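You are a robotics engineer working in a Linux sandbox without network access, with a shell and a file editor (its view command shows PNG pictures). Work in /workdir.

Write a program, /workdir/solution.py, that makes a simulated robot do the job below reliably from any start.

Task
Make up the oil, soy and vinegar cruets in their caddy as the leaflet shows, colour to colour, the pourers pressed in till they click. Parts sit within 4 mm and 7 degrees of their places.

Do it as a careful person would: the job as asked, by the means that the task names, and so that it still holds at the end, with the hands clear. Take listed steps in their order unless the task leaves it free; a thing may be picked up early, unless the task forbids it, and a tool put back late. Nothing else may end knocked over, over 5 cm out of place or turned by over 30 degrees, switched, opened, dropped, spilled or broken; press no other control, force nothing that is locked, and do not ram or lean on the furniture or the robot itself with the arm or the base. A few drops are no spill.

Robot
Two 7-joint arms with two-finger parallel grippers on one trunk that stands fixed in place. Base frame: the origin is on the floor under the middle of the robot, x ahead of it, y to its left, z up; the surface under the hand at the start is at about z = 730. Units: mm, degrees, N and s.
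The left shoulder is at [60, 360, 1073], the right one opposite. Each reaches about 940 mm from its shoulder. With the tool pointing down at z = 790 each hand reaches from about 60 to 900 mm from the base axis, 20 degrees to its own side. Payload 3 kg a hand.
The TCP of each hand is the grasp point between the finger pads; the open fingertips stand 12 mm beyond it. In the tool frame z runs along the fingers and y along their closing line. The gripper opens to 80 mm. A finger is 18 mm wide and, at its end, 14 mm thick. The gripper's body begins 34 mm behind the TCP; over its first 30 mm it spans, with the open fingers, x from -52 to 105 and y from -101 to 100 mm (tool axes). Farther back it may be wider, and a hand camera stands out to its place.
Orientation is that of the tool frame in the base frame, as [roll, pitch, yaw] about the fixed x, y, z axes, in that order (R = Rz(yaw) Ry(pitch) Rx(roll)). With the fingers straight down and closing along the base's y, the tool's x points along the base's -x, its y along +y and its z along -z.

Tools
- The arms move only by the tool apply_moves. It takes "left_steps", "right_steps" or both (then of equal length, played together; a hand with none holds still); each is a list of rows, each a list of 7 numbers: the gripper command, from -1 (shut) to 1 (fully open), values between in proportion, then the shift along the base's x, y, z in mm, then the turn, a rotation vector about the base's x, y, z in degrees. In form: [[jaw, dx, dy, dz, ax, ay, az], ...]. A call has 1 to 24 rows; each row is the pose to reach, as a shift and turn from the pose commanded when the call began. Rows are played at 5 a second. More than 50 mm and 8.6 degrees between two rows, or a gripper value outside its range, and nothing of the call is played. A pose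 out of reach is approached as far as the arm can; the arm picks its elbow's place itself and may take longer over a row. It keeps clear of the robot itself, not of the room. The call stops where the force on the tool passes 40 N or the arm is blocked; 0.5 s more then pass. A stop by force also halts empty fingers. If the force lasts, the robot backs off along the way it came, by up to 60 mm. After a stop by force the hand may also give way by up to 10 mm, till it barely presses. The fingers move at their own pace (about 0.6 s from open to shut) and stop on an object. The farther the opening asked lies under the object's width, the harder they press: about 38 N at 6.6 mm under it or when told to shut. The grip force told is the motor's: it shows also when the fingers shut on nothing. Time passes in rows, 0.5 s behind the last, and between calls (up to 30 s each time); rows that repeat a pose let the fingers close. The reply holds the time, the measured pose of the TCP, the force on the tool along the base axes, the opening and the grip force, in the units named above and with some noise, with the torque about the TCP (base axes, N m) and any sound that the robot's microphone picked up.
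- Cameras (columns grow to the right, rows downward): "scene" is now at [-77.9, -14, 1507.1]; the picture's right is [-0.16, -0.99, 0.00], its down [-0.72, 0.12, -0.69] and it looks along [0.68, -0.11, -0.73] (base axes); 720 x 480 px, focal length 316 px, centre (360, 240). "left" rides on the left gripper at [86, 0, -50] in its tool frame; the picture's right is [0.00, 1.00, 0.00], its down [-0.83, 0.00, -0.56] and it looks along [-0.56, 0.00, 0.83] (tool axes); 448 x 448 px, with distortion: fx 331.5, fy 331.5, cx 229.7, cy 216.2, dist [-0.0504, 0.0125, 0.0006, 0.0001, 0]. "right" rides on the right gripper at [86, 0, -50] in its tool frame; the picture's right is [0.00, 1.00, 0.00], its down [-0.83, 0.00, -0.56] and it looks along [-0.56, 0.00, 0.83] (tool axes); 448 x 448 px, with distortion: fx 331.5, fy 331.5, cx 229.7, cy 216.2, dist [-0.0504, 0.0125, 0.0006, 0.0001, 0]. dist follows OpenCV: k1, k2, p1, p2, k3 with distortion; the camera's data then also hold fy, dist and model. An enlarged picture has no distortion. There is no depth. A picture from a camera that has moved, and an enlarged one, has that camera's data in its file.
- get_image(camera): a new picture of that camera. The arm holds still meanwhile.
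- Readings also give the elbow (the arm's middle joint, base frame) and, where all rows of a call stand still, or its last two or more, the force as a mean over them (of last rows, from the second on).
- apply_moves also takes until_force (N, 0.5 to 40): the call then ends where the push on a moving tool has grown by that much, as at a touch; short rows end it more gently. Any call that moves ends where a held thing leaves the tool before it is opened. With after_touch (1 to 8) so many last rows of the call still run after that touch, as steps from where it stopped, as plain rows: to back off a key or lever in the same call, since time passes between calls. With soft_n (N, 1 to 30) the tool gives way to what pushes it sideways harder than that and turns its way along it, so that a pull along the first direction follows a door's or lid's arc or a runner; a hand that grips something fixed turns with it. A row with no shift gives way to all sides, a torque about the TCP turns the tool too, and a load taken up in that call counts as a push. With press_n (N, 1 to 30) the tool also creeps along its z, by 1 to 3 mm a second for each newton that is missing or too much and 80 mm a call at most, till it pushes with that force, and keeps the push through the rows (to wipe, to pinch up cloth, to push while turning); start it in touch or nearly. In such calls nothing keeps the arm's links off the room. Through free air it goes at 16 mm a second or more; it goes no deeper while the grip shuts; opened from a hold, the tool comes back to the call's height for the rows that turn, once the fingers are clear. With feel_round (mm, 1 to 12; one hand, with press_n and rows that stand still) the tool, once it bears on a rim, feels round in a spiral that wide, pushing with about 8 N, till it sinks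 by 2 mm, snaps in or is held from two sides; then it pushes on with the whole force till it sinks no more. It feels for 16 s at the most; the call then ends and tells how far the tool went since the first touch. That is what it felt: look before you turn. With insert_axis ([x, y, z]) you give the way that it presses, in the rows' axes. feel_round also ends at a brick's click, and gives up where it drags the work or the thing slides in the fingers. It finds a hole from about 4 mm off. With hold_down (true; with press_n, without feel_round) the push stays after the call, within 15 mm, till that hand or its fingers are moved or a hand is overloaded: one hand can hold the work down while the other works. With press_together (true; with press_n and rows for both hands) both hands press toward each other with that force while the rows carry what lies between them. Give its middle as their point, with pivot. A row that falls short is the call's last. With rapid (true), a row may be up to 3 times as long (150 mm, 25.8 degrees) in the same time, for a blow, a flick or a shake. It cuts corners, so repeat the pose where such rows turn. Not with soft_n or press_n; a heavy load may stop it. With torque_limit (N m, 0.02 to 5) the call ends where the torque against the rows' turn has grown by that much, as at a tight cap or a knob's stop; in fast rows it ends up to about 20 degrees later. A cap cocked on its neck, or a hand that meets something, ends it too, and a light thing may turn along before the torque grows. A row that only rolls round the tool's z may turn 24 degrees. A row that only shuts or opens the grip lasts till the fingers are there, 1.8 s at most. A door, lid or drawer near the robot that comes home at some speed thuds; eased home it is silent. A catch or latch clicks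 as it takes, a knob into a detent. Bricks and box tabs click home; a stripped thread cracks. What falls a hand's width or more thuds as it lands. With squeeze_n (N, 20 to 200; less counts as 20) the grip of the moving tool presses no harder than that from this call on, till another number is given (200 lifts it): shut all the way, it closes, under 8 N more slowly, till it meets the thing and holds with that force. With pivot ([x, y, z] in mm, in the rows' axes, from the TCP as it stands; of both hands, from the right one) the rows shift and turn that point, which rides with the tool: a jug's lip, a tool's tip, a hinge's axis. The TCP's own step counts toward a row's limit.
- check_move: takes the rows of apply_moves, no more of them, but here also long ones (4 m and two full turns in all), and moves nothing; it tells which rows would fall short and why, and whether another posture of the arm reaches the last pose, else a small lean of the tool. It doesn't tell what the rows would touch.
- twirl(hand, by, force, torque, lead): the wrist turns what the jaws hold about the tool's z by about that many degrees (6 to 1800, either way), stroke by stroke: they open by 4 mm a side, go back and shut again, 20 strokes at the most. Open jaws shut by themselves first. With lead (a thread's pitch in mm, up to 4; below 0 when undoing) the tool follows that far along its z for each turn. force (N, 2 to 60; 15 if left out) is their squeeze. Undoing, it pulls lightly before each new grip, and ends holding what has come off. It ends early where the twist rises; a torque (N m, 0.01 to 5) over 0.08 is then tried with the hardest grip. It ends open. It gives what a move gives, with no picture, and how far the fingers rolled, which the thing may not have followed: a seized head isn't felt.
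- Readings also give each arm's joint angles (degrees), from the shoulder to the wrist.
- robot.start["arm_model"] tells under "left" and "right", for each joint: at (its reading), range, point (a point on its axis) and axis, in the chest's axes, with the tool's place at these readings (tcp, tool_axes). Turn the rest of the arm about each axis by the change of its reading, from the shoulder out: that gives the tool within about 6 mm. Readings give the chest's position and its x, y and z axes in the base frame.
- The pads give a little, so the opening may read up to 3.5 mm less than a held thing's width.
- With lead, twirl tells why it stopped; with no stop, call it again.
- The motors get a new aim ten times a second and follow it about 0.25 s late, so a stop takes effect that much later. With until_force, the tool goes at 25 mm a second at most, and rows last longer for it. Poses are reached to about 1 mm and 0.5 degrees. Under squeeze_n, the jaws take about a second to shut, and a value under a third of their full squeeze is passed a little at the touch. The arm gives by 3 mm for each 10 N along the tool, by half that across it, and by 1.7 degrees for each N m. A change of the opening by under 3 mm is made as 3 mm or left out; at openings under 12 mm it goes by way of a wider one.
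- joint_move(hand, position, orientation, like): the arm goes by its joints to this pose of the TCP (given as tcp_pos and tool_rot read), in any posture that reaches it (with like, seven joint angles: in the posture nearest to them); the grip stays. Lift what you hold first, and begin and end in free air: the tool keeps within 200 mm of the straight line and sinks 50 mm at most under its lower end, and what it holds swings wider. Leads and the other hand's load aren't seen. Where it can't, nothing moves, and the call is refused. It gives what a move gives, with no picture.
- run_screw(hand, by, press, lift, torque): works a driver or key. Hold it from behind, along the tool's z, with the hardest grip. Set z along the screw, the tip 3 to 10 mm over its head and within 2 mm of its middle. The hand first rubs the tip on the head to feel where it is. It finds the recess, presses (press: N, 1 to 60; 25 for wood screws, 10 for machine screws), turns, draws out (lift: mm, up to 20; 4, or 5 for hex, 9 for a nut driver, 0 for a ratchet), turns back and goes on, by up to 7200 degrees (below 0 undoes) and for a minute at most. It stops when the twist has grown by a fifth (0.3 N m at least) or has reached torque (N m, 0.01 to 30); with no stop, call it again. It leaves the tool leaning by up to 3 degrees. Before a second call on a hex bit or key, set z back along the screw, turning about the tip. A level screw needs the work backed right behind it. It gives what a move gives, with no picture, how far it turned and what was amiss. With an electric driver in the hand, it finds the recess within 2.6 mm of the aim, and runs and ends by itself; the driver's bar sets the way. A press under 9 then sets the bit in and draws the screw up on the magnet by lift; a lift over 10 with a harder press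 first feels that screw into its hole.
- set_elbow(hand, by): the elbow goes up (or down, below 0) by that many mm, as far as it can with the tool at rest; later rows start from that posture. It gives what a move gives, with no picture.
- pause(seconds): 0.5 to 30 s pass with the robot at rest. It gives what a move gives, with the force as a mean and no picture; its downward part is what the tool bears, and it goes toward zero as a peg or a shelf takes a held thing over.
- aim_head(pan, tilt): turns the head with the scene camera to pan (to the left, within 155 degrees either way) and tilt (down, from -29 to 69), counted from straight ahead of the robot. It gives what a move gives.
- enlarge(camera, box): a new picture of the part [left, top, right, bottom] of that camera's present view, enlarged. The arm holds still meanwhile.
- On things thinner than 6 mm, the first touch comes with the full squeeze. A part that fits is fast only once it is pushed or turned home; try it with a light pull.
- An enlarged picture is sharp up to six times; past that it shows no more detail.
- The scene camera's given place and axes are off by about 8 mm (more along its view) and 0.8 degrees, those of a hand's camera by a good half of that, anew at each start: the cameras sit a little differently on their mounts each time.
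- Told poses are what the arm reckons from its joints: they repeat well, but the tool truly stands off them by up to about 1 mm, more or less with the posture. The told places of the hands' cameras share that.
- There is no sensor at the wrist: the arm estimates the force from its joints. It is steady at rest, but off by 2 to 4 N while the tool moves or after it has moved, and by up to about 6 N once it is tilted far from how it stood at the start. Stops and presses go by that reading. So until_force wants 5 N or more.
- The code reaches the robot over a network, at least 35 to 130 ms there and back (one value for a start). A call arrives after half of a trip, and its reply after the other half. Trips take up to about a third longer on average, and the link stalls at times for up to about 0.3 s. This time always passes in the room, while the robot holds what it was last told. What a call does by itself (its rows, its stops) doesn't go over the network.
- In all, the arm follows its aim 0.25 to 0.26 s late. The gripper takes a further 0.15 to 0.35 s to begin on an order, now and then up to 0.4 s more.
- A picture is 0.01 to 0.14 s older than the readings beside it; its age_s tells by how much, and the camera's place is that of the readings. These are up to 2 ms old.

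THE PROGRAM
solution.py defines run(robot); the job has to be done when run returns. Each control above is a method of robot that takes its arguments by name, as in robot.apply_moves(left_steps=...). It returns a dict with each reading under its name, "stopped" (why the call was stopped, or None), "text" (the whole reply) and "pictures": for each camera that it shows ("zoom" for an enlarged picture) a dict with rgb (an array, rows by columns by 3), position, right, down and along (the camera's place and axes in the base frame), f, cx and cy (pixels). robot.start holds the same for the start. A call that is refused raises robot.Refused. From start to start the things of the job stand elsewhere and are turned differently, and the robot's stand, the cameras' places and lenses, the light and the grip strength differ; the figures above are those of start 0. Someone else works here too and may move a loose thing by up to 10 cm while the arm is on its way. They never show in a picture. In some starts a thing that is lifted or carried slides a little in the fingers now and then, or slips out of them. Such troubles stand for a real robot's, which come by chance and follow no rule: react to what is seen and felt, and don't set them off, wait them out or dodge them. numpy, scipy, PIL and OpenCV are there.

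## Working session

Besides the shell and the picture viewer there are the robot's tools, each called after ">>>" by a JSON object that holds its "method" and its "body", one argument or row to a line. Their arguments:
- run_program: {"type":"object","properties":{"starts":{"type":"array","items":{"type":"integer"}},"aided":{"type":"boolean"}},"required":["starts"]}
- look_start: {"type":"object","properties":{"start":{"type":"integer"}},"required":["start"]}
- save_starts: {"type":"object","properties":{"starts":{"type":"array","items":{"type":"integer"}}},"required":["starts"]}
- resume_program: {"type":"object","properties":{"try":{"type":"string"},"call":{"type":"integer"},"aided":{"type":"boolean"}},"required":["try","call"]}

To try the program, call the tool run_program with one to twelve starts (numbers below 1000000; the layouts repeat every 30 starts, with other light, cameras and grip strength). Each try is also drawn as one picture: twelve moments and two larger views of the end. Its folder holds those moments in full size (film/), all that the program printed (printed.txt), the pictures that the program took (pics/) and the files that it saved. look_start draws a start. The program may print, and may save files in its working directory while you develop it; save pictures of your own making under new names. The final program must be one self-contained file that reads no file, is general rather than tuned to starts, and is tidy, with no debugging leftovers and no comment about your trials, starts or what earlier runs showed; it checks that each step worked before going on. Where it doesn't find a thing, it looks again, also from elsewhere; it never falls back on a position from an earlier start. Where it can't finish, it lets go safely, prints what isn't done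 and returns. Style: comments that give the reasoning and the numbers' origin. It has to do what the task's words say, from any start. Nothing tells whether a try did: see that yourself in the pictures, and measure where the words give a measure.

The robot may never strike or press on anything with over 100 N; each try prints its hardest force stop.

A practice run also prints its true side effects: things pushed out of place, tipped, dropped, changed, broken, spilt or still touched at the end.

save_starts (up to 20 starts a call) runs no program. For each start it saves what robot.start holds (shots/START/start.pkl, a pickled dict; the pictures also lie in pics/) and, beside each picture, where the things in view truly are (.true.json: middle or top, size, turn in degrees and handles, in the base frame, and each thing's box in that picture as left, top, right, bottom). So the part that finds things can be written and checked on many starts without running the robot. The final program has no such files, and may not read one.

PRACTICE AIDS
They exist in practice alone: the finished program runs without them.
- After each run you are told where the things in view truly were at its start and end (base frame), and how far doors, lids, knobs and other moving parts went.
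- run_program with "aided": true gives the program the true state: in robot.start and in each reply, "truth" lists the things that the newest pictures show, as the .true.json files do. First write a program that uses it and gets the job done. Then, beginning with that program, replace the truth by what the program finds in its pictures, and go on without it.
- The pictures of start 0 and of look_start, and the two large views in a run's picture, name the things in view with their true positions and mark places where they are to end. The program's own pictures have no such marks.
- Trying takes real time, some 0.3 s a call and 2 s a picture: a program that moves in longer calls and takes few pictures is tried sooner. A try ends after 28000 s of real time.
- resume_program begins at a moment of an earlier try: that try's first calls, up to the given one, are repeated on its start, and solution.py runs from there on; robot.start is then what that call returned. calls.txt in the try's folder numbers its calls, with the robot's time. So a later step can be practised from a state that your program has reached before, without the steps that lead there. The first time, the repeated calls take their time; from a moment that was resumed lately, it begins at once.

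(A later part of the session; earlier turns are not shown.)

>>> {"method": "run_program", "body": {
  "starts": [2,5,9,23,12,1,3,4,6,20]
}}

```text
start 2: the program ran to its end; ended at 1030 s after 573 calls; force stops 1, the hardest at 40 N; side effects: none; picture: runs/025_start2/film.png
truly, at the start (base frame, mm): oil cruet middle [752.0, 194.0, 812.0], turned 92.0 degrees; drip ring middle [557.0, -132.0, 748.0], turned -148.0 degrees; dust cap middle [734.0, -174.0, 757.0], turned -153.0 degrees; soy cruet middle [664.0, 229.0, 812.0], turned 97.0 degrees; drip ring middle [579.0, -462.0, 748.0], turned 145.0 degrees; dust cap middle [821.0, -448.0, 757.0], turned -32.0 degrees; vinegar cruet middle [565.0, 115.0, 812.0], turned -178.0 degrees; drip ring middle [494.0, -373.0, 744.0], turned -135.0 degrees; dust cap middle [772.0, -498.0, 757.0], turned -176.0 degrees; pourer middle [883.0, -210.0, 751.0], turned -164.0 degrees; pourer middle [674.0, -441.0, 758.0], turned 93.0 degrees; pourer middle [712.0, -512.0, 758.0], turned 34.0 degrees; bottle caddy middle [653.0, -120.0, 762.0], turned -90.0 degrees; long bamboo board middle [673.0, -120.0, 745.0], turned -90.0 degrees
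truly, at the end (base frame, mm): oil cruet middle [654.0, -32.0, 826.0], turned 76.0 degrees; drip ring middle [654.0, -32.0, 882.0], turned -154.0 degrees; dust cap middle [654.0, -32.0, 933.0], turned -103.0 degrees; soy cruet middle [654.0, -120.0, 826.0], turned 67.0 degrees; drip ring middle [654.0, -120.0, 882.0], turned -159.0 degrees; dust cap middle [654.0, -120.0, 933.0], turned -16.0 degrees; vinegar cruet middle [654.0, -208.0, 826.0], turned 151.0 degrees; drip ring middle [654.0, -207.0, 882.0], turned -72.0 degrees; dust cap middle [654.0, -207.0, 933.0], turned -179.0 degrees; pourer middle [654.0, -32.0, 911.0], turned -20.0 degrees; pourer middle [654.0, -120.0, 911.0], turned -11.0 degrees; pourer middle [654.0, -208.0, 911.0], turned 94.0 degrees
0.80 [-0.13 -0.45  0.01]
  DBG width 8.1 45.2 8.8
  DBG gauge 0.06 [-0.    0.   -0.02] 0.0
  DBG gauge 0.24 [ 5.92 -0.04 -1.04] 0.0
  DBG put [ 438.18 -240.    730.  ] [0. 0. 1.] [ 440.75 -235.56  788.28  -69.36   40.05   60.  ] True [0.15 0.76 0.22]
  DBG inspect blue pourer 0.74 [ 438.04 -238.67  762.01] [-0.  0.  1.] moved [-0.15  1.33  0.01]
DBG blue pourer: seat right cost 2.5 (43, 8.8, 0, 0, 0) 24.8 lean 0 [ 438.03 -238.67  775.01   -0.     -0.01   15.  ]
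  DBG hover 0.73 [-0.15 -0.14  0.05]
  DBG width 9.0 45.2 8.8
  DBG gauge 0.94 [-0.03  0.37 -1.16] 0.1
  DBG gauge 0.95 [-0.01  0.26  0.02] 0.1
  DBG aim 0.72 [-0.49 -0.56  0.01]
  DBG in (0, 0) True height 126.1
  DBG press 14 3.0 None
  DBG press 22 2.1 snap
  DBG after 0.60 [-0.35 -0.07  0.94] tilt 0.9
  DBG flip 0.95 0.01 0.58 [ 0. -0.  1.] 0.96 0.02 0.10 [ 0. -0. -1.]
  DBG inspect black cap 0.97 [ 438.32 -159.29  745.5 ] [ 0. -0.  1.] moved [0.14 0.71 0.  ]
DBG black cap: seat left cost 0.8 (22, 17, 0, 14.4, 0) 33.0 lean 0 [ 438.32 -159.29  754.      0.      0.    -60.  ]
  DBG hover 0.98 [-0.08 -0.14  0.09]
  DBG width 15.3 6.7 17
  DBG gauge 0.84 [-0.01  0.49 -0.03] 0.0
  DBG gauge 0.54 [-0.03  0.18 -0.14] 0.0
  DBG aim 0.55 [-0.45  0.66  0.03]
  DBG spread 1.2 4.2 height 60.0
  DBG press 14 17.5 None
  DBG press 22 0.7 None
  DBG after 0.88 [0.67 0.12 1.36] tilt 1.7
  DBG flip 0.93 0.02 0.39 [ 0. -0.  1.] 0.92 0.02 0.08 [ 0. -0. -1.]
  DBG inspect black cap 0.94 [ 821.42 -446.32  757.5 ] [ 0. -0.  1.] moved [-0.47  0.52  0.  ]
DBG black cap: seat right cost 0.2 (22, 17, 0, 14.4, 0) 33.0 lean 0 [ 821.42 -446.32  766.      0.      0.      0.  ]
  DBG hover 0.89 [ 0.08 -0.22  0.07]
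  DBG width 15.3 6.3 17
  DBG gauge 0.67 [0.02 0.7  0.12] 0.0
  DBG gauge 0.74 [-0.03 -0.   -0.12] 0.0
  DBG aim 0.64 [ 0.25 -0.36  0.04]
  DBG spread 0.9 5.5 height 58.8
  DBG press 14 1.0 None
  DBG after 0.79 [0.16 0.23 0.97] tilt 0.8
  DBG flip 0.97 0.02 0.73 [-0. -0.  1.] 0.97 0.01 0.14 [ 0. -0. -1.]
  DBG inspect black cap 0.99 [ 772.55 -496.53  757.5 ] [-0. -0.  1.] moved [-0.05  0.38  0.  ]
DBG black cap: seat right cost 0.3 (22, 17, 0, 14.4, 0) 33.0 lean 0 [ 772.55 -496.53  766.      0.     -0.     15.  ]
  DBG hover 0.99 [-0.52 -0.14  0.01]
  DBG width 15.3 6.2 17
  DBG gauge 0.57 [-0.05  0.42 -0.2 ] 0.0
  DBG gauge 0.63 [0.04 0.34 0.19] 0.0
  DBG aim 0.57 [0.2  0.3  0.04]
  DBG spread 0.9 4.0 height 59.8
  DBG press 14 20.3 None
  DBG press 22 1.2 None
  DBG after 0.84 [0.28 0.61 1.2 ] tilt 1.4
cpu 182 s

start 5: the program ran to its end; ended at 1907 s after 779 calls; force stops 0; side effects: none; picture: runs/025_start5/film.png
truly, at the start (base frame, mm): oil cruet middle [728.0, 426.0, 812.0], turned -90.0 degrees; drip ring middle [536.0, -148.0, 748.0], turned -23.0 degrees; dust cap middle [774.0, -27.0, 757.0], turned -35.0 degrees; soy cruet middle [782.0, 282.0, 812.0], turned -106.0 degrees; drip ring middle [580.0, -363.0, 748.0], turned -31.0 degrees; dust cap middle [819.0, -244.0, 757.0], turned -90.0 degrees; vinegar cruet middle [555.0, 189.0, 812.0], turned 123.0 degrees; drip ring middle [511.0, -373.0, 744.0], turned 13.0 degrees; dust cap middle [720.0, -241.0, 757.0], turned 83.0 degrees; pourer middle [875.0, -8.0, 746.0], turned -68.0 degrees; pourer middle [669.0, -222.0, 758.0], turned -28.0 degrees; pourer middle [649.0, -329.0, 759.0], turned 136.0 degrees; bottle caddy middle [653.0, 30.0, 762.0], turned -90.0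 degrees; long bamboo board middle [673.0, 30.0, 745.0], turned -90.0 degrees
truly, at the end (base frame, mm): oil cruet middle [654.0, 118.0, 826.0], turned -105.0 degrees; drip ring middle [653.0, 118.0, 882.0], turned -15.0 degrees; dust cap middle [653.0, -58.0, 933.0], turned 144.0 degrees; soy cruet middle [653.0, 30.0, 826.0], turned -141.0 degrees; drip ring middle [654.0, 30.0, 882.0], turned 29.0 degrees; dust cap middle [654.0, 30.0, 933.0], turned -75.0 degrees; vinegar cruet middle [653.0, -58.0, 826.0], turned 107.0 degrees; drip ring middle [652.0, -59.0, 882.0], turned 17.0 degrees; dust cap middle [654.0, 118.0, 933.0], turned 122.0 degrees; pourer middle [654.0, 118.0, 911.0], turned 119.0 degrees; pourer middle [653.0, 30.0, 911.0], turned 19.0 degrees; pourer middle [653.0, -58.0, 911.0], turned -113.0 degrees; green tray middle [423.0, -735.0, 745.0], turned -90.0 degrees
8.8, 0, 0, 0) 24.8 lean 0 [437.4   -0.23 775.01   0.    -0.    45.  ]
  DBG hover 0.81 [ 0.32 -0.34  0.03]
  DBG width 9.0 34.2 8.8
  DBG gauge 0.93 [-0.    0.14  0.38] 0.1
  DBG gauge 0.95 [-0.01 -0.33 -0.13] 0.0
  DBG aim 0.72 [-0.92  2.46  0.  ]
  DBG in (0, 0) False height 124.1
  DBG press 14 1.1 None
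  DBG press 22 -0.3 snap
  DBG after 0.65 [-0.46 -0.21  0.85] tilt 0.9
  DBG flip 0.93 0.03 0.79 [ 0. -0.  1.] 0.94 0.03 0.14 [ 0.  0. -1.]
  DBG inspect black cap 0.96 [ 718.99 -241.47  757.5 ] [ 0. -0.  1.] moved [0.07 0.01 0.  ]
DBG black cap: seat right cost 1.9 (22, 17, 0, 14.4, 0) 33.0 lean 0 [ 718.99 -241.47  766.      0.      0.      0.  ]
  DBG hover 1.00 [-0.31  0.53  0.  ]
  DBG width 15.2 3.8 17
  DBG gauge 0.62 [-0.01 -0.32 -0.01] 0.0
  DBG gauge 0.77 [0.08 0.25 0.42] 0.0
  DBG aim 0.71 [-0.   -0.5   0.04]
  DBG spread 1.2 6.5 height 58.9
  DBG press 14 1.0 None
  DBG after 1.00 [0.05 0.38 0.83] tilt 1.0
  DBG flip 0.97 0.03 0.62 [ 0. -0.  1.] 0.97 0.03 0.12 [ 0. -0. -1.]
  DBG inspect black cap 1.00 [ 817.78 -243.96  757.5 ] [ 0. -0.  1.] moved [-1.02  0.63  0.  ]
DBG black cap: seat right cost 0.3 (22, 17, 0, 14.4, 0) 33.0 lean 0 [ 817.79 -243.96  766.      0.      0.     15.  ]
  DBG hover 0.98 [-0.26 -0.49 -0.02]
  DBG width 15.2 4.2 17
  DBG gauge 0.66 [-0.05 -0.08 -0.16] 0.0
  DBG gauge 0.85 [ 0.   -0.21  0.11] 0.0
  DBG aim 0.67 [ 0.7  -0.04  0.04]
  DBG spread 1.2 3.8 height 59.6
  DBG press 14 1.0 None
  DBG after 0.91 [0.32 0.14 1.02] tilt 1.1
  DBG flip 1.00 0.03 0.06 [ 0.  0. -1.] 1.00 0.04 0.64 [ 0. -0.  1.]
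  DBG inspect black cap 1.04 [773.11 -27.25 757.49] [ 0. -0.  1.] moved [ 0.77 -0.12  1.89]
DBG black cap: move right cost 5.5 (22, 17, 0, 14.4, 0) 33.0 lean 20 [773.46 -27.84 765.87  17.32  10.   120.  ]
  DBG hover 1.00 [ 0.19 -0.63 -0.03]
  DBG width 15.2 4.2 17
  DBG put [438.5   0.  730. ] [0. 0. 1.] [437.76   0.74 753.83 -13.87 -13.84 -45.07] False [-0.16 -0.14 -0.43]
  DBG flip 0.96 0.03 0.51 [ 0. -0.  1.] 0.96 0.02 0.09 [ 0.  0. -1.]
  DBG inspect black cap 0.99 [438.16  -2.18 745.5 ] [ 0. -0.  1.] moved [-0.34 -2.18 -0.  ]
DBG black cap: seat right cost 0.8 (22, 17, 0, 14.4, 0) 33.0 lean 0 [438.16  -2.18 754.     0.     0.    45.  ]
  DBG hover 0.97 [-0.01 -0.25 -0.  ]
  DBG width 15.2 4.5 17
  DBG gauge 0.83 [ 0.04 -0.33  0.25] 0.0
  DBG gauge 0.86 [0.   0.45 0.06] 0.0
  DBG aim 0.62 [-0.35  0.33  0.04]
  DBG spread 1.2 7.4 height 58.1
  DBG press 14 1.1 None
  DBG after 0.98 [ 0.61 -0.59  0.78] tilt 0.9
cpu 519 s

start 9: the program ran to its end; ended at 1146 s after 544 calls; force stops 0; side effects: none; picture: runs/025_start9/film.png
truly, at the start (base frame, mm): oil cruet middle [729.0, 146.0, 812.0], turned -177.0 degrees; drip ring middle [563.0, -110.0, 748.0], turned -134.0 degrees; dust cap middle [761.0, -441.0, 757.0], turned -44.0 degrees; soy cruet middle [645.0, -21.0, 812.0], turned 114.0 degrees; drip ring middle [538.0, -658.0, 736.0], turned 90.0 degrees; dust cap middle [726.0, -519.0, 757.0], turned 142.0 degrees; vinegar cruet middle [404.0, -75.0, 756.0], turned -87.0 degrees; drip ring middle [531.0, -567.0, 748.0], turned 24.0 degrees; dust cap middle [716.0, -575.0, 757.0], turned 22.0 degrees; pourer middle [906.0, -274.0, 747.0], turned 172.0 degrees; pourer middle [658.0, -498.0, 758.0], turned 65.0 degrees; pourer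 middle [714.0, -700.0, 751.0], turned 133.0 degrees; bottle caddy middle [653.0, -220.0, 762.0], turned -90.0 degrees; long bamboo board middle [673.0, -220.0, 745.0], turned -90.0 degrees
truly, at the end (base frame, mm): oil cruet middle [654.0, -132.0, 826.0], turned 153.0 degrees; drip ring middle [653.0, -132.0, 882.0], turned -143.0 degrees; dust cap middle [654.0, -219.0, 933.0], turned -29.0 degrees; soy cruet middle [654.0, -220.0, 826.0], turned 99.0 degrees; drip ring middle [653.0, -219.0, 882.0], turned 120.0 degrees; dust cap middle [653.0, -308.0, 933.0], turned 158.0 degrees; vinegar cruet middle [653.0, -308.0, 826.0], turned -3.0 degrees; drip ring middle [653.0, -308.0, 882.0], turned 18.0 degrees; dust cap middle [716.0, -575.0, 757.0], turned 22.0 degrees; pourer middle [992.0, -280.0, 747.0], turned 24.0 degrees; pourer middle [654.0, -220.0, 911.0], turned 94.0 degrees; pourer middle [653.0, -308.0, 911.0], turned 44.0 degrees
0.02] tilt 0.7
  DBG inspect red pourer 0.86 [ 989.07 -280.93  748.09] [-0.42  0.91  0.02] moved [-0.01 -0.12  0.06]
Setback: there is no way to take the red pourer
  DBG inspect red pourer 0.85 [ 988.91 -280.8   748.11] [-0.42  0.91  0.02] moved [-0.16  0.13  0.02]
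Setback: there is no way to take the red pourer
  DBG inspect red pourer 0.85 [ 988.91 -280.74  748.09] [-0.42  0.91  0.02] moved [-0.    0.06 -0.02]
Setback: there is no way to take the red pourer
  DBG inspect red pourer 0.87 [ 989.11 -280.83  748.2 ] [-0.42  0.91  0.02] moved [ 0.2  -0.09  0.12]
Setback: there is no way to take the red pourer
  DBG inspect red pourer 0.84 [ 989.18 -280.83  747.96] [-0.42  0.91  0.02] moved [ 0.07 -0.01 -0.25]
Setback: there is no way to take the red pourer
  DBG inspect red pourer 0.86 [ 989.17 -280.73  748.18] [-0.42  0.91  0.02] moved [-0.01  0.11  0.22]
Setback: there is no way to take the red pourer
  DBG inspect red pourer 0.86 [ 989.01 -280.86  748.19] [-0.42  0.91  0.02] moved [-0.15 -0.14  0.01]
Setback: there is no way to take the red pourer
  DBG inspect red pourer 0.86 [ 988.85 -280.86  748.14] [-0.42  0.91  0.02] moved [-0.16 -0.   -0.05]
Setback: there is no way to take the red pourer
  DBG flip 0.96 0.03 0.69 [ 0. -0.  1.] 0.96 0.01 0.16 [ 0. -0. -1.]
  DBG inspect black cap 0.99 [ 760.69 -441.27  757.5 ] [ 0. -0.  1.] moved [-0.77  0.31  0.  ]
DBG black cap: seat right cost 0.1 (22, 17, 0, 14.4, 0) 33.0 lean 0 [ 760.69 -441.27  766.      0.      0.      0.  ]
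  DBG hover 0.97 [-0.38 -0.2   0.04]
  DBG width 15.7 5.3 17
  DBG gauge 0.79 [-0.03 -0.71 -0.04] 0.0
  DBG gauge 0.76 [-0.01  0.04  0.02] 0.0
  DBG aim 0.61 [0.31 0.03 0.04]
  DBG spread 1.1 7.4 height 59.3
  DBG press 14 17.5 None
  DBG press 22 0.6 None
  DBG after 0.83 [0.33 0.16 1.23] tilt 1.0
  DBG flip 0.95 0.03 0.68 [ 0. -0.  1.] 0.95 0.03 0.14 [ 0. -0. -1.]
  DBG inspect black cap 0.98 [ 725.88 -519.32  757.51] [ 0. -0.  1.] moved [-0.47  0.3   0.01]
DBG black cap: seat right cost 0.1 (22, 17, 0, 14.4, 0) 33.0 lean 0 [ 725.88 -519.32  766.01    0.      0.    -15.  ]
  DBG hover 0.98 [-0.38 -0.13  0.04]
  DBG width 15.4 5.5 17
  DBG gauge 0.79 [-0.08 -0.39 -0.29] 0.0
  DBG gauge 0.64 [0.   0.19 0.02] 0.0
  DBG aim 0.49 [-1.12  0.28  0.03]
  DBG spread 1.1 6.9 height 60.0
  DBG press 14 19.3 None
  DBG press 22 0.6 None
  DBG after 0.86 [0.44 0.35 1.33] tilt 1.1
Not done: the pourer of the red set is not in its place.
Not done: the cap of the red set is not in its place.
cpu 412 s

start 23: the program ran to its end; ended at 1414 s after 683 calls; force stops 0; side effects: none; picture: runs/025_start23/film.png
truly, at the start (base frame, mm): oil cruet middle [737.0, 199.0, 812.0], turned 162.0 degrees; drip ring middle [485.0, -273.0, 742.0], turned 114.0 degrees; dust cap middle [824.0, -109.0, 757.0], turned -158.0 degrees; soy cruet middle [786.0, 117.0, 812.0], turned 100.0 degrees; drip ring middle [525.0, -382.0, 748.0], turned -2.0 degrees; dust cap middle [644.0, -494.0, 757.0], turned 85.0 degrees; vinegar cruet middle [516.0, 55.0, 812.0], turned 36.0 degrees; drip ring middle [526.0, -490.0, 748.0], turned -122.0 degrees; dust cap middle [714.0, -528.0, 745.0], turned 156.0 degrees; pourer middle [866.0, -24.0, 746.0], turned 60.0 degrees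; pourer middle [798.0, -359.0, 759.0], turned 32.0 degrees; pourer middle [818.0, -470.0, 758.0], turned -61.0 degrees; bottle caddy middle [653.0, -120.0, 762.0], turned -90.0 degrees; long bamboo board middle [673.0, -120.0, 745.0], turned -90.0 degrees; cruet leaflet middle [943.0, -420.0, 863.0], turned -90.0 degrees
truly, at the end (base frame, mm): oil cruet middle [654.0, -32.0, 826.0], turned 147.0 degrees; drip ring middle [654.0, -32.0, 882.0], turned 73.0 degrees; dust cap middle [654.0, -32.0, 933.0], turned 12.0 degrees; soy cruet middle [653.0, -120.0, 826.0], turned 72.0 degrees; drip ring middle [653.0, -120.0, 882.0], turned 26.0 degrees; dust cap middle [654.0, -119.0, 933.0], turned 118.0 degrees; vinegar cruet middle [654.0, -208.0, 826.0], turned 6.0 degrees; drip ring middle [654.0, -207.0, 882.0], turned -99.0 degrees; dust cap middle [654.0, -208.0, 933.0], turned -175.0 degrees; pourer middle [654.0, -32.0, 911.0], turned -80.0 degrees; pourer middle [653.0, -120.0, 911.0], turned -47.0 degrees; pourer middle [654.0, -208.0, 911.0], turned -36.0 degrees
truly, parts that move: door lever turns from 0 (shut) to 40 (open) degrees: -0 at the start, -0 to -0 on the way, -0 at the end
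62  1.24 -0.03]
  DBG width 8.2 30.7 8.8
  DBG gauge 0.31 [ 0.29 -0.06  0.79] 0.0
  DBG gauge 0.38 [-0.13 -0.12  0.05] 0.0
  DBG put [438.07  80.   730.  ] [0. 0. 1.] [440.61  75.6  773.69  60.8   35.09 -60.01] True [ 0.09 -0.3   0.31]
  DBG inspect blue pourer 0.74 [437.61  79.47 762.01] [-0.  0.  1.] moved [-0.46 -0.53  0.01]
DBG blue pourer: seat right cost 0.6 (43, 8.8, 0, 0, 0) 24.8 lean 0 [437.61  79.47 775.01  -0.    -0.    45.  ]
  DBG hover 0.81 [-0.64 -0.06  0.03]
  DBG width 9.1 30.9 8.8
  DBG gauge 0.95 [-0.01 -0.15  0.12] 0.1
  DBG gauge 0.93 [-0.02 -0.49 -0.09] 0.1
  DBG aim 0.76 [-0.02 -0.44  0.01]
  DBG in (0, 0) False height 124.4
  DBG press 14 0.7 snap
  DBG after 0.63 [-0.34 -0.04  0.62] tilt 0.9
  DBG flip 0.97 0.02 0.43 [-0. -0.  1.] 0.98 0.03 0.08 [ 0.  0. -1.]
  DBG inspect black cap 0.99 [436.13 -79.85 745.49] [-0. -0.  1.] moved [-1.95  0.15 -0.01]
DBG black cap: seat left cost 0.8 (22, 17, 0, 14.4, 0) 33.0 lean 0 [436.13 -79.85 753.99   0.    -0.   -45.  ]
  DBG hover 0.99 [ 0.   -0.39  0.01]
  DBG width 15.5 3.8 17
  DBG gauge 0.76 [-0.02 -0.55  0.05] 0.0
  DBG gauge 0.58 [ 0.04 -0.04  0.16] 0.0
  DBG aim 0.59 [0.08 0.1  0.04]
  DBG spread 1.3 6.0 height 59.4
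  DBG press 14 17.1 None
  DBG press 22 0.5 None
  DBG after 0.95 [ 0.26 -0.36  0.69] tilt 1.3
  DBG flip 0.99 0.03 0.39 [-0. -0.  1.] 0.99 0.02 0.08 [ 0. -0. -1.]
  DBG inspect black cap 1.03 [ 644.18 -493.67  757.49] [-0. -0.  1.] moved [-0.27  0.52 -0.  ]
DBG black cap: seat right cost 0.2 (22, 17, 0, 14.4, 0) 33.0 lean 0 [ 644.18 -493.67  765.99    0.     -0.    -15.  ]
  DBG hover 1.00 [-0.65 -0.15 -0.04]
  DBG width 15.4 3.9 17
  DBG gauge 0.71 [-0.07 -0.48 -0.23] 0.0
  DBG gauge 0.84 [ 0.06 -0.05  0.39] 0.0
  DBG aim 0.66 [-0.35  0.33  0.04]
  DBG spread 1.0 4.0 height 58.8
  DBG press 14 1.1 None
  DBG after 0.93 [0.34 0.12 1.05] tilt 1.2
  DBG flip 0.78 0.03 0.56 [-0. -0.  1.] 0.78 0.06 0.10 [ 0. -0. -1.]
  DBG inspect black cap 0.81 [ 714.26 -527.61  745.5 ] [-0. -0.  1.] moved [-0.31  0.4  -0.  ]
DBG black cap: seat right cost 2.6 (25, 17, 0.4, 14.4, 0) 33.0 lean 0 [ 714.26 -527.61  757.      0.     -0.    -15.  ]
  DBG hover 0.79 [-0.59 -0.17 -0.02]
  DBG width 15.4 3.8 17
  DBG gauge 0.75 [-0.02 -0.71  0.04] 0.0
  DBG gauge 0.82 [0.01 0.27 0.11] 0.0
  DBG aim 0.61 [0.26 0.27 0.04]
  DBG spread 1.0 3.6 height 59.1
  DBG press 14 18.2 None
  DBG press 22 1.5 None
  DBG press 30 1.4 None
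  DBG press 34 1.4 None
  DBG after 0.96 [0.19 0.12 0.74] tilt 0.8
cpu 177 s

start 12: the program ran to its end; ended at 914 s after 522 calls; force stops 0; side effects: none; picture: runs/025_start12/film.png
truly, at the start (base frame, mm): oil cruet middle [682.0, 357.0, 812.0], turned -143.0 degrees; drip ring middle [544.0, 24.0, 748.0], turned 60.0 degrees; dust cap middle [862.0, 108.0, 738.0], turned 93.0 degrees; soy cruet middle [784.0, 279.0, 812.0], turned -19.0 degrees; drip ring middle [508.0, -238.0, 748.0], turned -165.0 degrees; dust cap middle [769.0, -287.0, 757.0], turned -76.0 degrees; vinegar cruet middle [517.0, -56.0, 812.0], turned 81.0 degrees; drip ring middle [575.0, -278.0, 748.0], turned -54.0 degrees; dust cap middle [764.0, -323.0, 757.0], turned 93.0 degrees; pourer middle [793.0, 105.0, 758.0], turned 74.0 degrees; pourer middle [758.0, -205.0, 758.0], turned 82.0 degrees; pourer middle [655.0, -316.0, 758.0], turned 142.0 degrees; green tray middle [423.0, -735.0, 745.0], turned -90.0 degrees
truly, at the end (base frame, mm): oil cruet middle [653.0, 119.0, 826.0], turned -157.0 degrees; drip ring middle [654.0, 119.0, 882.0], turned 45.0 degrees; dust cap middle [653.0, -59.0, 933.0], turned -126.0 degrees; soy cruet middle [652.0, 30.0, 826.0], turned -49.0 degrees; drip ring middle [653.0, 31.0, 882.0], turned -145.0 degrees; dust cap middle [654.0, 119.0, 933.0], turned 30.0 degrees; vinegar cruet middle [653.0, -58.0, 826.0], turned 81.0 degrees; drip ring middle [653.0, -59.0, 882.0], turned -42.0 degrees; dust cap middle [653.0, 31.0, 933.0], turned 125.0 degrees; pourer middle [653.0, 119.0, 911.0], turned -52.0 degrees; pourer middle [652.0, 30.0, 911.0], turned 80.0 degrees; pourer middle [653.0, -58.0, 911.0],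 turned 79.0 degrees; green tray middle [423.0, -735.0, 745.0], turned -90.0 degrees
 right cost 0.4 (43, 8.8, 0, 0, 0) 24.8 lean 0 [437.45 -78.9  775.01  -0.    -0.    45.  ]
  DBG hover 0.80 [ 0.24 -0.44  0.03]
  DBG width 9.3 27.0 8.8
  DBG gauge 0.94 [-0.01  0.3   0.22] 0.1
  DBG gauge 0.89 [0.   0.29 0.2 ] 0.1
  DBG aim 0.68 [-0.24 -0.35  0.  ]
  DBG in (0, 0) False height 124.2
  DBG press 14 0.1 snap
  DBG after 0.65 [-0.54 -0.25  0.38] tilt 0.6
  DBG flip 0.92 0.02 0.77 [0. 0. 1.] 0.92 0.02 0.15 [ 0. -0. -1.]
  DBG inspect black cap 0.94 [ 768.58 -286.12  757.5 ] [0. 0. 1.] moved [0.18 1.08 0.01]
DBG black cap: seat right cost 0.6 (22, 17, 0, 14.4, 0) 33.0 lean 0 [ 768.58 -286.12  766.     -0.      0.    -60.  ]
  DBG hover 0.95 [ 0.    0.25 -0.03]
  DBG width 15.4 3.2 17
  DBG gauge 0.91 [-0.06  0.33 -0.16] 0.0
  DBG gauge 0.34 [-0.08 -0.36 -0.36] 0.0
  DBG aim 0.64 [0.19 0.02 0.04]
  DBG spread 1.1 2.3 height 61.0
  DBG press 14 0.5 None
  DBG after 0.98 [0.05 0.36 0.39] tilt 0.7
  DBG flip 0.91 0.03 0.54 [ 0. -0.  1.] 0.91 0.03 0.12 [ 0. -0. -1.]
  DBG inspect black cap 0.94 [ 763.39 -322.18  757.5 ] [ 0. -0.  1.] moved [-0.03  0.96  0.01]
DBG black cap: seat right cost 0.2 (22, 17, 0, 14.4, 0) 33.0 lean 0 [ 763.39 -322.18  766.      0.      0.      0.  ]
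  DBG hover 0.98 [ 0.29 -0.16  0.  ]
  DBG width 15.7 3.9 17
  DBG gauge 0.80 [0.01 0.59 0.17] 0.0
  DBG gauge 0.82 [-0.04 -0.14 -0.07] 0.0
  DBG aim 0.66 [ 0.09 -0.4   0.03]
  DBG spread 1.1 2.5 height 58.3
  DBG press 14 0.4 None
  DBG after 0.81 [0.29 0.24 0.81] tilt 1.4
  DBG flip 0.86 1.28 0.35 [ 0.  1. -0.] 0.78 0.01 0.34 [ 0. -1. -0.]
  DBG inspect black cap 1.11 [ 387.72 -159.98  738.45] [ 0.01  1.   -0.  ] moved [ 0.16  0.02 -0.02]
DBG black cap: move left cost 10.7 (25, 17, 0.4, 14.4, 0) 33.0 lean 57 [ 387.8  -149.39  746.73  -33.      0.24  -90.42]
  DBG hover 0.99 [-0.11  1.62 -0.11]
  DBG width 15.7 3.7 17
  DBG put [387.56 -80.   730.  ] [0. 0. 1.] [391.56 -87.   756.27  49.41  28.22 -60.27] False [ 0.54 -0.4   0.03]
  DBG flip 0.97 0.03 0.61 [0. 0. 1.] 0.97 0.02 0.11 [ 0.  0. -1.]
  DBG inspect black cap 1.00 [387.48 -79.72 745.5 ] [0. 0. 1.] moved [-0.08  0.28 -0.  ]
DBG black cap: seat left cost 1.3 (22, 17, 0, 14.4, 0) 33.0 lean 0 [387.48 -79.72 754.    -0.     0.   -45.  ]
  DBG hover 0.97 [-0.48  1.04  0.02]
  DBG width 15.7 4.5 17
  DBG gauge 0.73 [-0.04  0.18 -0.1 ] 0.0
  DBG gauge 0.62 [-0.04  0.04 -0.16] 0.0
  DBG aim 0.60 [-1.13  0.53  0.03]
  DBG spread 1.1 3.2 height 58.1
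  DBG press 14 0.4 None
  DBG after 0.83 [ 0.06 -0.48  0.85] tilt 0.9
cpu 128 s

start 1: the program ran to its end; ended at 958 s after 523 calls; force stops 0; side effects: none; picture: runs/025_start1/film.png
truly, at the start (base frame, mm): oil cruet middle [736.0, 212.0, 812.0], turned -177.0 degrees; drip ring middle [622.0, -426.0, 748.0], turned -68.0 degrees; dust cap middle [801.0, -60.0, 757.0], turned 80.0 degrees; soy cruet middle [678.0, 328.0, 812.0], turned 117.0 degrees; drip ring middle [581.0, -328.0, 748.0], turned -46.0 degrees; dust cap middle [652.0, -330.0, 757.0], turned -104.0 degrees; vinegar cruet middle [614.0, 213.0, 812.0], turned 126.0 degrees; drip ring middle [585.0, -514.0, 736.0], turned 143.0 degrees; dust cap middle [803.0, -461.0, 757.0], turned 76.0 degrees; pourer middle [731.0, -266.0, 758.0], turned 119.0 degrees; pourer middle [724.0, -331.0, 759.0], turned 18.0 degrees; pourer middle [734.0, -434.0, 759.0], turned -31.0 degrees; bottle caddy middle [653.0, -70.0, 762.0], turned -90.0 degrees; long bamboo board middle [673.0, -70.0, 745.0], turned -90.0 degrees
truly, at the end (base frame, mm): oil cruet middle [653.0, 18.0, 826.0], turned 168.0 degrees; drip ring middle [653.0, 18.0, 882.0], turned -43.0 degrees; dust cap middle [654.0, 18.0, 933.0], turned -132.0 degrees; soy cruet middle [653.0, -70.0, 826.0], turned 86.0 degrees; drip ring middle [653.0, -70.0, 882.0], turned -18.0 degrees; dust cap middle [654.0, -157.0, 933.0], turned -89.0 degrees; vinegar cruet middle [654.0, -158.0, 826.0], turned 95.0 degrees; drip ring middle [654.0, -158.0, 882.0], turned -171.0 degrees; dust cap middle [653.0, -70.0, 933.0], turned 122.0 degrees; pourer middle [653.0, 18.0, 911.0], turned 58.0 degrees; pourer middle [653.0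, -70.0, 911.0], turned 89.0 degrees; pourer middle [654.0, -158.0, 911.0], turned 56.0 degrees; green tray middle [423.0, -835.0, 745.0], turned -90.0 degrees
truly, parts that move: door lever turns from 0 (shut) to 40 (open) degrees: -0 at the start, -0 to -0 on the way, -0 at the end
444.15  763.53   17.21  -10.18   59.4 ]
  DBG hover 0.75 [-0.46 -0.55  0.  ]
  DBG width 8.1 31.7 8.8
  DBG gauge 0.17 [ 0.28 -0.    0.77] 0.0
  DBG gauge 0.40 [-5.54  0.01  2.04] 0.0
  DBG put [ 439.68 -240.    730.  ] [0. 0. 1.] [ 442.11 -235.8   773.62  -60.44   34.9    59.99] True [0.39 0.6  0.28]
  DBG inspect blue pourer 0.72 [ 440.7  -239.46  762.01] [-0.  0.  1.] moved [1.02 0.54 0.01]
DBG blue pourer: seat left cost 0.7 (43, 8.8, 0, 0, 0) 24.8 lean 0 [ 440.7  -239.46  775.01   -0.     -0.01  -60.  ]
  DBG hover 0.76 [0.52 0.96 0.04]
  DBG width 9.1 32.3 8.8
  DBG gauge 0.95 [-0.01  1.13  0.11] 0.2
  DBG gauge 0.94 [-0.01  0.23  0.02] 0.1
  DBG aim 0.79 [0.23 0.07 0.01]
  DBG in (0, 0) True height 124.3
  DBG press 14 1.3 None
  DBG press 22 0.3 snap
  DBG after 0.61 [-0.45  0.3   0.22] tilt 1.1
  DBG flip 0.98 0.02 0.74 [-0. -0.  1.] 0.97 0.02 0.14 [ 0.  0. -1.]
  DBG inspect black cap 1.00 [442.08 -80.97 745.5 ] [-0. -0.  1.] moved [ 2.4  -0.97  0.  ]
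DBG black cap: seat left cost 0.7 (22, 17, 0, 14.4, 0) 33.0 lean 0 [442.08 -80.97 754.     0.    -0.   -45.  ]
  DBG hover 0.98 [ 0.21  0.86 -0.02]
  DBG width 15.1 4.0 17
  DBG gauge 0.76 [-0.    0.57  0.1 ] 0.0
  DBG gauge 0.46 [-0.02 -0.08 -0.09] 0.0
  DBG aim 0.62 [-0.17 -0.15  0.03]
  DBG spread 1.3 3.7 height 59.1
  DBG press 14 0.6 None
  DBG after 0.82 [ 0.38 -0.    0.79] tilt 1.1
  DBG flip 0.98 0.02 0.72 [-0. -0.  1.] 0.98 0.01 0.12 [ 0. -0. -1.]
  DBG inspect black cap 0.99 [ 439.66 -159.96  745.5 ] [-0. -0.  1.] moved [-0.03  0.04  0.  ]
DBG black cap: seat left cost 0.8 (22, 17, 0, 14.4, 0) 33.0 lean 0 [ 439.66 -159.96  754.      0.     -0.    -60.  ]
  DBG hover 0.99 [ 0.48  0.99 -0.04]
  DBG width 15.6 4.4 17
  DBG gauge 0.58 [-0.01  0.89 -0.02] 0.0
  DBG gauge 0.40 [-0.05 -0.49 -0.24] 0.0
  DBG aim 0.62 [-0.52 -0.18  0.04]
  DBG spread 1.1 3.3 height 59.4
  DBG press 14 0.9 None
  DBG after 0.77 [ 0.28 -0.21  0.9 ] tilt 1.0
  DBG flip 0.96 0.03 0.58 [-0. -0.  1.] 0.96 0.02 0.10 [ 0. -0. -1.]
  DBG inspect black cap 0.99 [ 653.14 -329.61  757.5 ] [-0. -0.  1.] moved [-0.77 -0.15 -0.01]
DBG black cap: seat right cost 0.1 (22, 17, 0, 14.4, 0) 33.0 lean 0 [ 653.14 -329.61  766.      0.     -0.     -0.  ]
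  DBG hover 0.93 [-0.33 -0.21  0.01]
  DBG width 15.1 4.1 17
  DBG gauge 0.86 [-0.01 -0.1   0.06] 0.0
  DBG gauge 0.65 [-0.03 -0.3  -0.11] 0.0
  DBG aim 0.57 [-0.84 -0.64  0.03]
  DBG spread 1.3 3.7 height 59.2
  DBG press 14 0.5 None
  DBG after 0.80 [0.29 0.11 1.12] tilt 1.2
cpu 165 s

start 3: the program ran to its end; ended at 1012 s after 583 calls; force stops 0; side effects: none; picture: runs/025_start3/film.png
truly, at the start (base frame, mm): oil cruet middle [645.0, 165.0, 812.0], turned 147.0 degrees; drip ring middle [506.0, -133.0, 748.0], turned 109.0 degrees; dust cap middle [854.0, -21.0, 745.0], turned 148.0 degrees; soy cruet middle [744.0, 163.0, 812.0], turned -147.0 degrees; drip ring middle [518.0, -453.0, 748.0], turned 156.0 degrees; dust cap middle [763.0, -418.0, 757.0], turned 170.0 degrees; vinegar cruet middle [540.0, -64.0, 812.0], turned 170.0 degrees; drip ring middle [556.0, -527.0, 745.0], turned -82.0 degrees; dust cap middle [735.0, -356.0, 757.0], turned 21.0 degrees; pourer middle [804.0, -175.0, 758.0], turned -117.0 degrees; pourer middle [701.0, -422.0, 758.0], turned 179.0 degrees; pourer middle [676.0, -525.0, 746.0], turned -167.0 degrees; bottle caddy middle [653.0, -120.0, 762.0], turned -90.0 degrees; long bamboo board middle [673.0, -120.0, 745.0], turned -90.0 degrees; cruet leaflet middle [943.0, -420.0, 863.0], turned -90.0 degrees
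truly, at the end (base frame, mm): oil cruet middle [653.0, -31.0, 826.0], turned 132.0 degrees; drip ring middle [654.0, -31.0, 882.0], turned 143.0 degrees; dust cap middle [654.0, -32.0, 933.0], turned -59.0 degrees; soy cruet middle [653.0, -119.0, 826.0], turned -178.0 degrees; drip ring middle [652.0, -120.0, 882.0], turned -174.0 degrees; dust cap middle [654.0, -208.0, 933.0], turned -177.0 degrees; vinegar cruet middle [654.0, -208.0, 826.0], turned 155.0 degrees; drip ring middle [654.0, -208.0, 882.0], turned 30.0 degrees; dust cap middle [653.0, -119.0, 933.0], turned 36.0 degrees; pourer middle [653.0, -31.0, 911.0], turned 71.0 degrees; pourer middle [653.0, -119.0, 911.0], turned 74.0 degrees; pourer middle [654.0, -208.0, 911.0], turned 4.0 degrees
h 31.4 32.7 32.7
  DBG gauge 0.89 [0.2  0.91 0.32] 0.1
  DBG gauge 0.61 [-1.36 -1.8  -0.39] 9.4
  DBG put [ 440.23 -160.    730.  ] [0. 0. 1.] [ 443.35 -151.94  755.72  -54.86   14.8    74.93] True [-0.35 -0.26  1.48]
  DBG inspect blue pourer 0.76 [ 441.99 -159.17  762.01] [-0.  0.  1.] moved [1.76 0.83 0.01]
DBG blue pourer: seat right cost 1.1 (43, 8.8, 0, 0, 0) 24.8 lean 0 [ 441.99 -159.17  775.01   -0.     -0.01   30.  ]
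  DBG hover 0.81 [-0.01 -0.42  0.04]
  DBG width 9.0 32.1 8.8
  DBG gauge 0.94 [-0.01 -0.23  0.52] 0.1
  DBG gauge 0.94 [-0.02  0.42  0.26] 0.1
  DBG aim 0.71 [-0.74 -0.35  0.01]
  DBG in (0, 0) False height 123.9
  DBG press 14 0.1 snap
  DBG after 0.62 [-0.31 -0.19  0.4 ] tilt 1.0
  DBG flip 0.97 0.04 0.57 [-0. -0.  1.] 0.97 0.01 0.11 [ 0. -0. -1.]
  DBG inspect black cap 1.01 [ 442.23 -239.15  745.49] [-0. -0.  1.] moved [ 2.    0.85 -0.01]
DBG black cap: seat left cost 0.6 (22, 17, 0, 14.4, 0) 33.0 lean 0 [ 442.23 -239.15  753.99    0.     -0.    -60.  ]
  DBG hover 0.99 [-0.94 -0.41  0.06]
  DBG width 15.4 4.3 17
  DBG gauge 0.88 [0.01 0.74 0.1 ] 0.0
  DBG gauge 0.47 [-0.1  -0.67 -0.44] 0.0
  DBG aim 0.64 [-0.3  -0.48  0.03]
  DBG spread 0.9 5.5 height 59.0
  DBG press 14 0.2 None
  DBG after 1.00 [ 0.23 -0.15  0.69] tilt 0.8
  DBG flip 0.98 0.03 0.78 [-0. -0.  1.] 0.98 0.02 0.13 [ 0. -0. -1.]
  DBG inspect black cap 1.00 [ 737.09 -354.69  757.5 ] [-0. -0.  1.] moved [-0.49  0.07  0.01]
DBG black cap: seat right cost 0.2 (22, 17, 0, 14.4, 0) 33.0 lean 0 [ 737.09 -354.69  766.      0.     -0.     -0.  ]
  DBG hover 1.00 [-0.26 -0.31  0.01]
  DBG width 15.7 5.3 17
  DBG gauge 0.81 [-0.04  0.64 -0.12] 0.0
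  DBG gauge 0.69 [-0.06 -0.51 -0.21] 0.0
  DBG aim 0.66 [ 0.24 -0.52  0.03]
  DBG spread 1.3 6.2 height 61.6
  DBG press 14 14.7 None
  DBG press 22 1.2 None
  DBG after 0.81 [0.2  0.4  0.87] tilt 1.4
  DBG flip 0.99 0.03 0.70 [-0. -0.  1.] 0.99 0.01 0.20 [ 0. -0. -1.]
  DBG inspect black cap 1.02 [ 765.17 -416.75  757.5 ] [-0. -0.  1.] moved [-0.6   0.04  0.  ]
DBG black cap: seat right cost 0.1 (22, 17, 0, 14.4, 0) 33.0 lean 0 [ 765.17 -416.75  766.      0.     -0.     -0.  ]
  DBG hover 1.00 [-0.29 -0.19  0.03]
  DBG width 15.4 4.2 17
  DBG gauge 0.61 [-0.05  0.28 -0.21] 0.0
  DBG gauge 0.62 [ 0.02 -0.34  0.12] 0.0
  DBG aim 0.62 [ 0.16 -0.45  0.04]
  DBG spread 0.9 6.8 height 59.7
  DBG press 14 1.4 None
  DBG press 22 1.4 None
  DBG press 30 1.6 None
  DBG press 34 1.6 None
  DBG after 0.84 [0.24 0.66 0.99] tilt 1.4
cpu 159 s

start 4: the program ran to its end; ended at 1251 s after 592 calls; force stops 0; side effects: none; picture: runs/025_start4/film.png
truly, at the start (base frame, mm): oil cruet middle [804.0, 406.0, 812.0], turned 85.0 degrees; drip ring middle [545.0, 90.0, 745.0], turned -131.0 degrees; dust cap middle [854.0, 160.0, 757.0], turned -26.0 degrees; soy cruet middle [717.0, 371.0, 812.0], turned -70.0 degrees; drip ring middle [639.0, -281.0, 748.0], turned -50.0 degrees; dust cap middle [804.0, -288.0, 757.0], turned -79.0 degrees; vinegar cruet middle [573.0, 325.0, 812.0], turned 32.0 degrees; drip ring middle [564.0, -227.0, 748.0], turned 64.0 degrees; dust cap middle [866.0, -329.0, 745.0], turned 36.0 degrees; pourer middle [859.0, 76.0, 758.0], turned 6.0 degrees; pourer middle [714.0, -177.0, 758.0], turned 78.0 degrees; pourer middle [785.0, -216.0, 758.0], turned 112.0 degrees; green tray middle [473.0, -685.0, 745.0], turned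 -90.0 degrees
truly, at the end (base frame, mm): oil cruet middle [704.0, 168.0, 826.0], turned 70.0 degrees; drip ring middle [704.0, 168.0, 882.0], turned -143.0 degrees; dust cap middle [704.0, 168.0, 933.0], turned -120.0 degrees; soy cruet middle [703.0, 80.0, 826.0], turned -100.0 degrees; drip ring middle [703.0, 80.0, 882.0], turned -9.0 degrees; dust cap middle [704.0, 79.0, 933.0], turned -37.0 degrees; vinegar cruet middle [703.0, -8.0, 826.0], turned 2.0 degrees; drip ring middle [703.0, -8.0, 882.0], turned 78.0 degrees; dust cap middle [703.0, -8.0, 933.0], turned -177.0 degrees; pourer middle [704.0, 168.0, 911.0], turned -55.0 degrees; pourer middle [703.0, 80.0, 911.0], turned 107.0 degrees; pourer middle [703.0, -8.0, 911.0], turned 112.0 degrees; green tray middle [473.0, -685.0, 745.0], turned -90.0 degrees
56 1.18 0.06]
  DBG width 9.0 26.5 8.8
  DBG gauge 0.93 [-0.01 -0.81 -0.16] 0.1
  DBG gauge 0.90 [-0.01  0.68  0.41] 0.1
  DBG aim 0.78 [ 0.14 -0.14  0.01]
  DBG in (0, 0) False height 124.2
  DBG press 14 0.3 snap
  DBG after 0.56 [-0.34  0.24 -0.04] tilt 0.7
  DBG flip 0.96 0.04 0.58 [ 0. -0.  1.] 0.96 0.04 0.11 [ 0.  0. -1.]
  DBG inspect black cap 1.00 [482.64  -2.09 745.5 ] [ 0. -0.  1.] moved [-3.89 -2.09 -0.  ]
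DBG black cap: seat left cost 0.4 (22, 17, 0, 14.4, 0) 33.0 lean 0 [482.64  -2.09 754.     0.     0.   -45.  ]
  DBG hover 0.98 [1.36 1.35 0.09]
  DBG width 15.4 3.6 17
  DBG gauge 0.91 [-0.03 -0.43 -0.1 ] 0.0
  DBG gauge 0.68 [0.01 0.51 0.04] 0.0
  DBG aim 0.59 [-0.09  0.23  0.03]
  DBG spread 0.9 5.1 height 59.5
  DBG press 14 16.9 None
  DBG press 22 -0.0 None
  DBG after 0.84 [0.3  0.21 1.02] tilt 1.0
  DBG flip 0.95 0.05 0.74 [ 0. -0.  1.] 0.95 0.02 0.15 [ 0.  0. -1.]
  DBG inspect black cap 1.00 [485.94 -80.41 745.5 ] [ 0. -0.  1.] moved [-0.6  -0.41  0.  ]
DBG black cap: seat left cost 0.4 (22, 17, 0, 14.4, 0) 33.0 lean 0 [485.94 -80.41 754.     0.     0.   -45.  ]
  DBG hover 0.99 [0.99 1.6  0.07]
  DBG width 15.4 4.0 17
  DBG gauge 0.83 [-0.04 -0.35 -0.12] 0.0
  DBG gauge 0.70 [ 0.02 -0.01  0.11] 0.0
  DBG aim 0.67 [-0.07  0.54  0.03]
  DBG spread 1.3 4.9 height 59.4
  DBG press 14 0.2 None
  DBG after 0.85 [ 0.17 -0.33  1.23] tilt 0.8
  DBG flip 0.65 0.04 0.35 [ 0. -0.  1.] 0.65 0.03 0.11 [ 0. -0. -1.]
  DBG inspect black cap 0.69 [ 863.88 -328.05  745.49] [ 0. -0.  1.] moved [-1.11 -0.89 -0.01]
DBG black cap: move right cost 6.1 (25, 17, 0.4, 14.4, 0) 33.0 lean 10 [ 863.53 -328.05  756.96    0.    -10.     -0.  ]
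  DBG hover 0.78 [-0.74 -0.23 -0.02]
  DBG width 15.0 5.3 17
  DBG gauge 0.54 [-0.03 -0.03 -0.07] 0.0
  DBG gauge 0.23 [-0.06  0.11 -0.18] 0.0
  DBG put [486.54   0.   730.  ] [0. 0. 1.] [486.49   0.01 757.36   7.03   7.11 135.32] False [ 0.21  0.19 -0.06]
  DBG flip 0.96 0.04 0.70 [0. 0. 1.] 0.97 0.01 0.12 [ 0.  0. -1.]
  DBG inspect black cap 1.00 [483.68   1.02 745.5 ] [0. 0. 1.] moved [-2.86  1.02 -0.  ]
DBG black cap: seat left cost 0.5 (22, 17, 0, 14.4, 0) 33.0 lean 0 [483.68   1.02 754.    -0.     0.   -45.  ]
  DBG hover 0.98 [1.13 1.51 0.07]
  DBG width 15.4 3.3 17
  DBG gauge 0.87 [-0.02 -0.4  -0.01] 0.0
  DBG gauge 0.71 [0.   0.1  0.05] 0.0
  DBG aim 0.61 [-0.67  0.67  0.04]
  DBG spread 1.1 5.0 height 59.1
  DBG press 14 16.6 None
  DBG press 22 -0.3 None
  DBG after 0.87 [ 0.13 -0.45  1.36] tilt 0.9
cpu 434 s

start 6: the program ran to its end; ended at 905 s after 520 calls; force stops 0; side effects: none; picture: runs/025_start6/film.png
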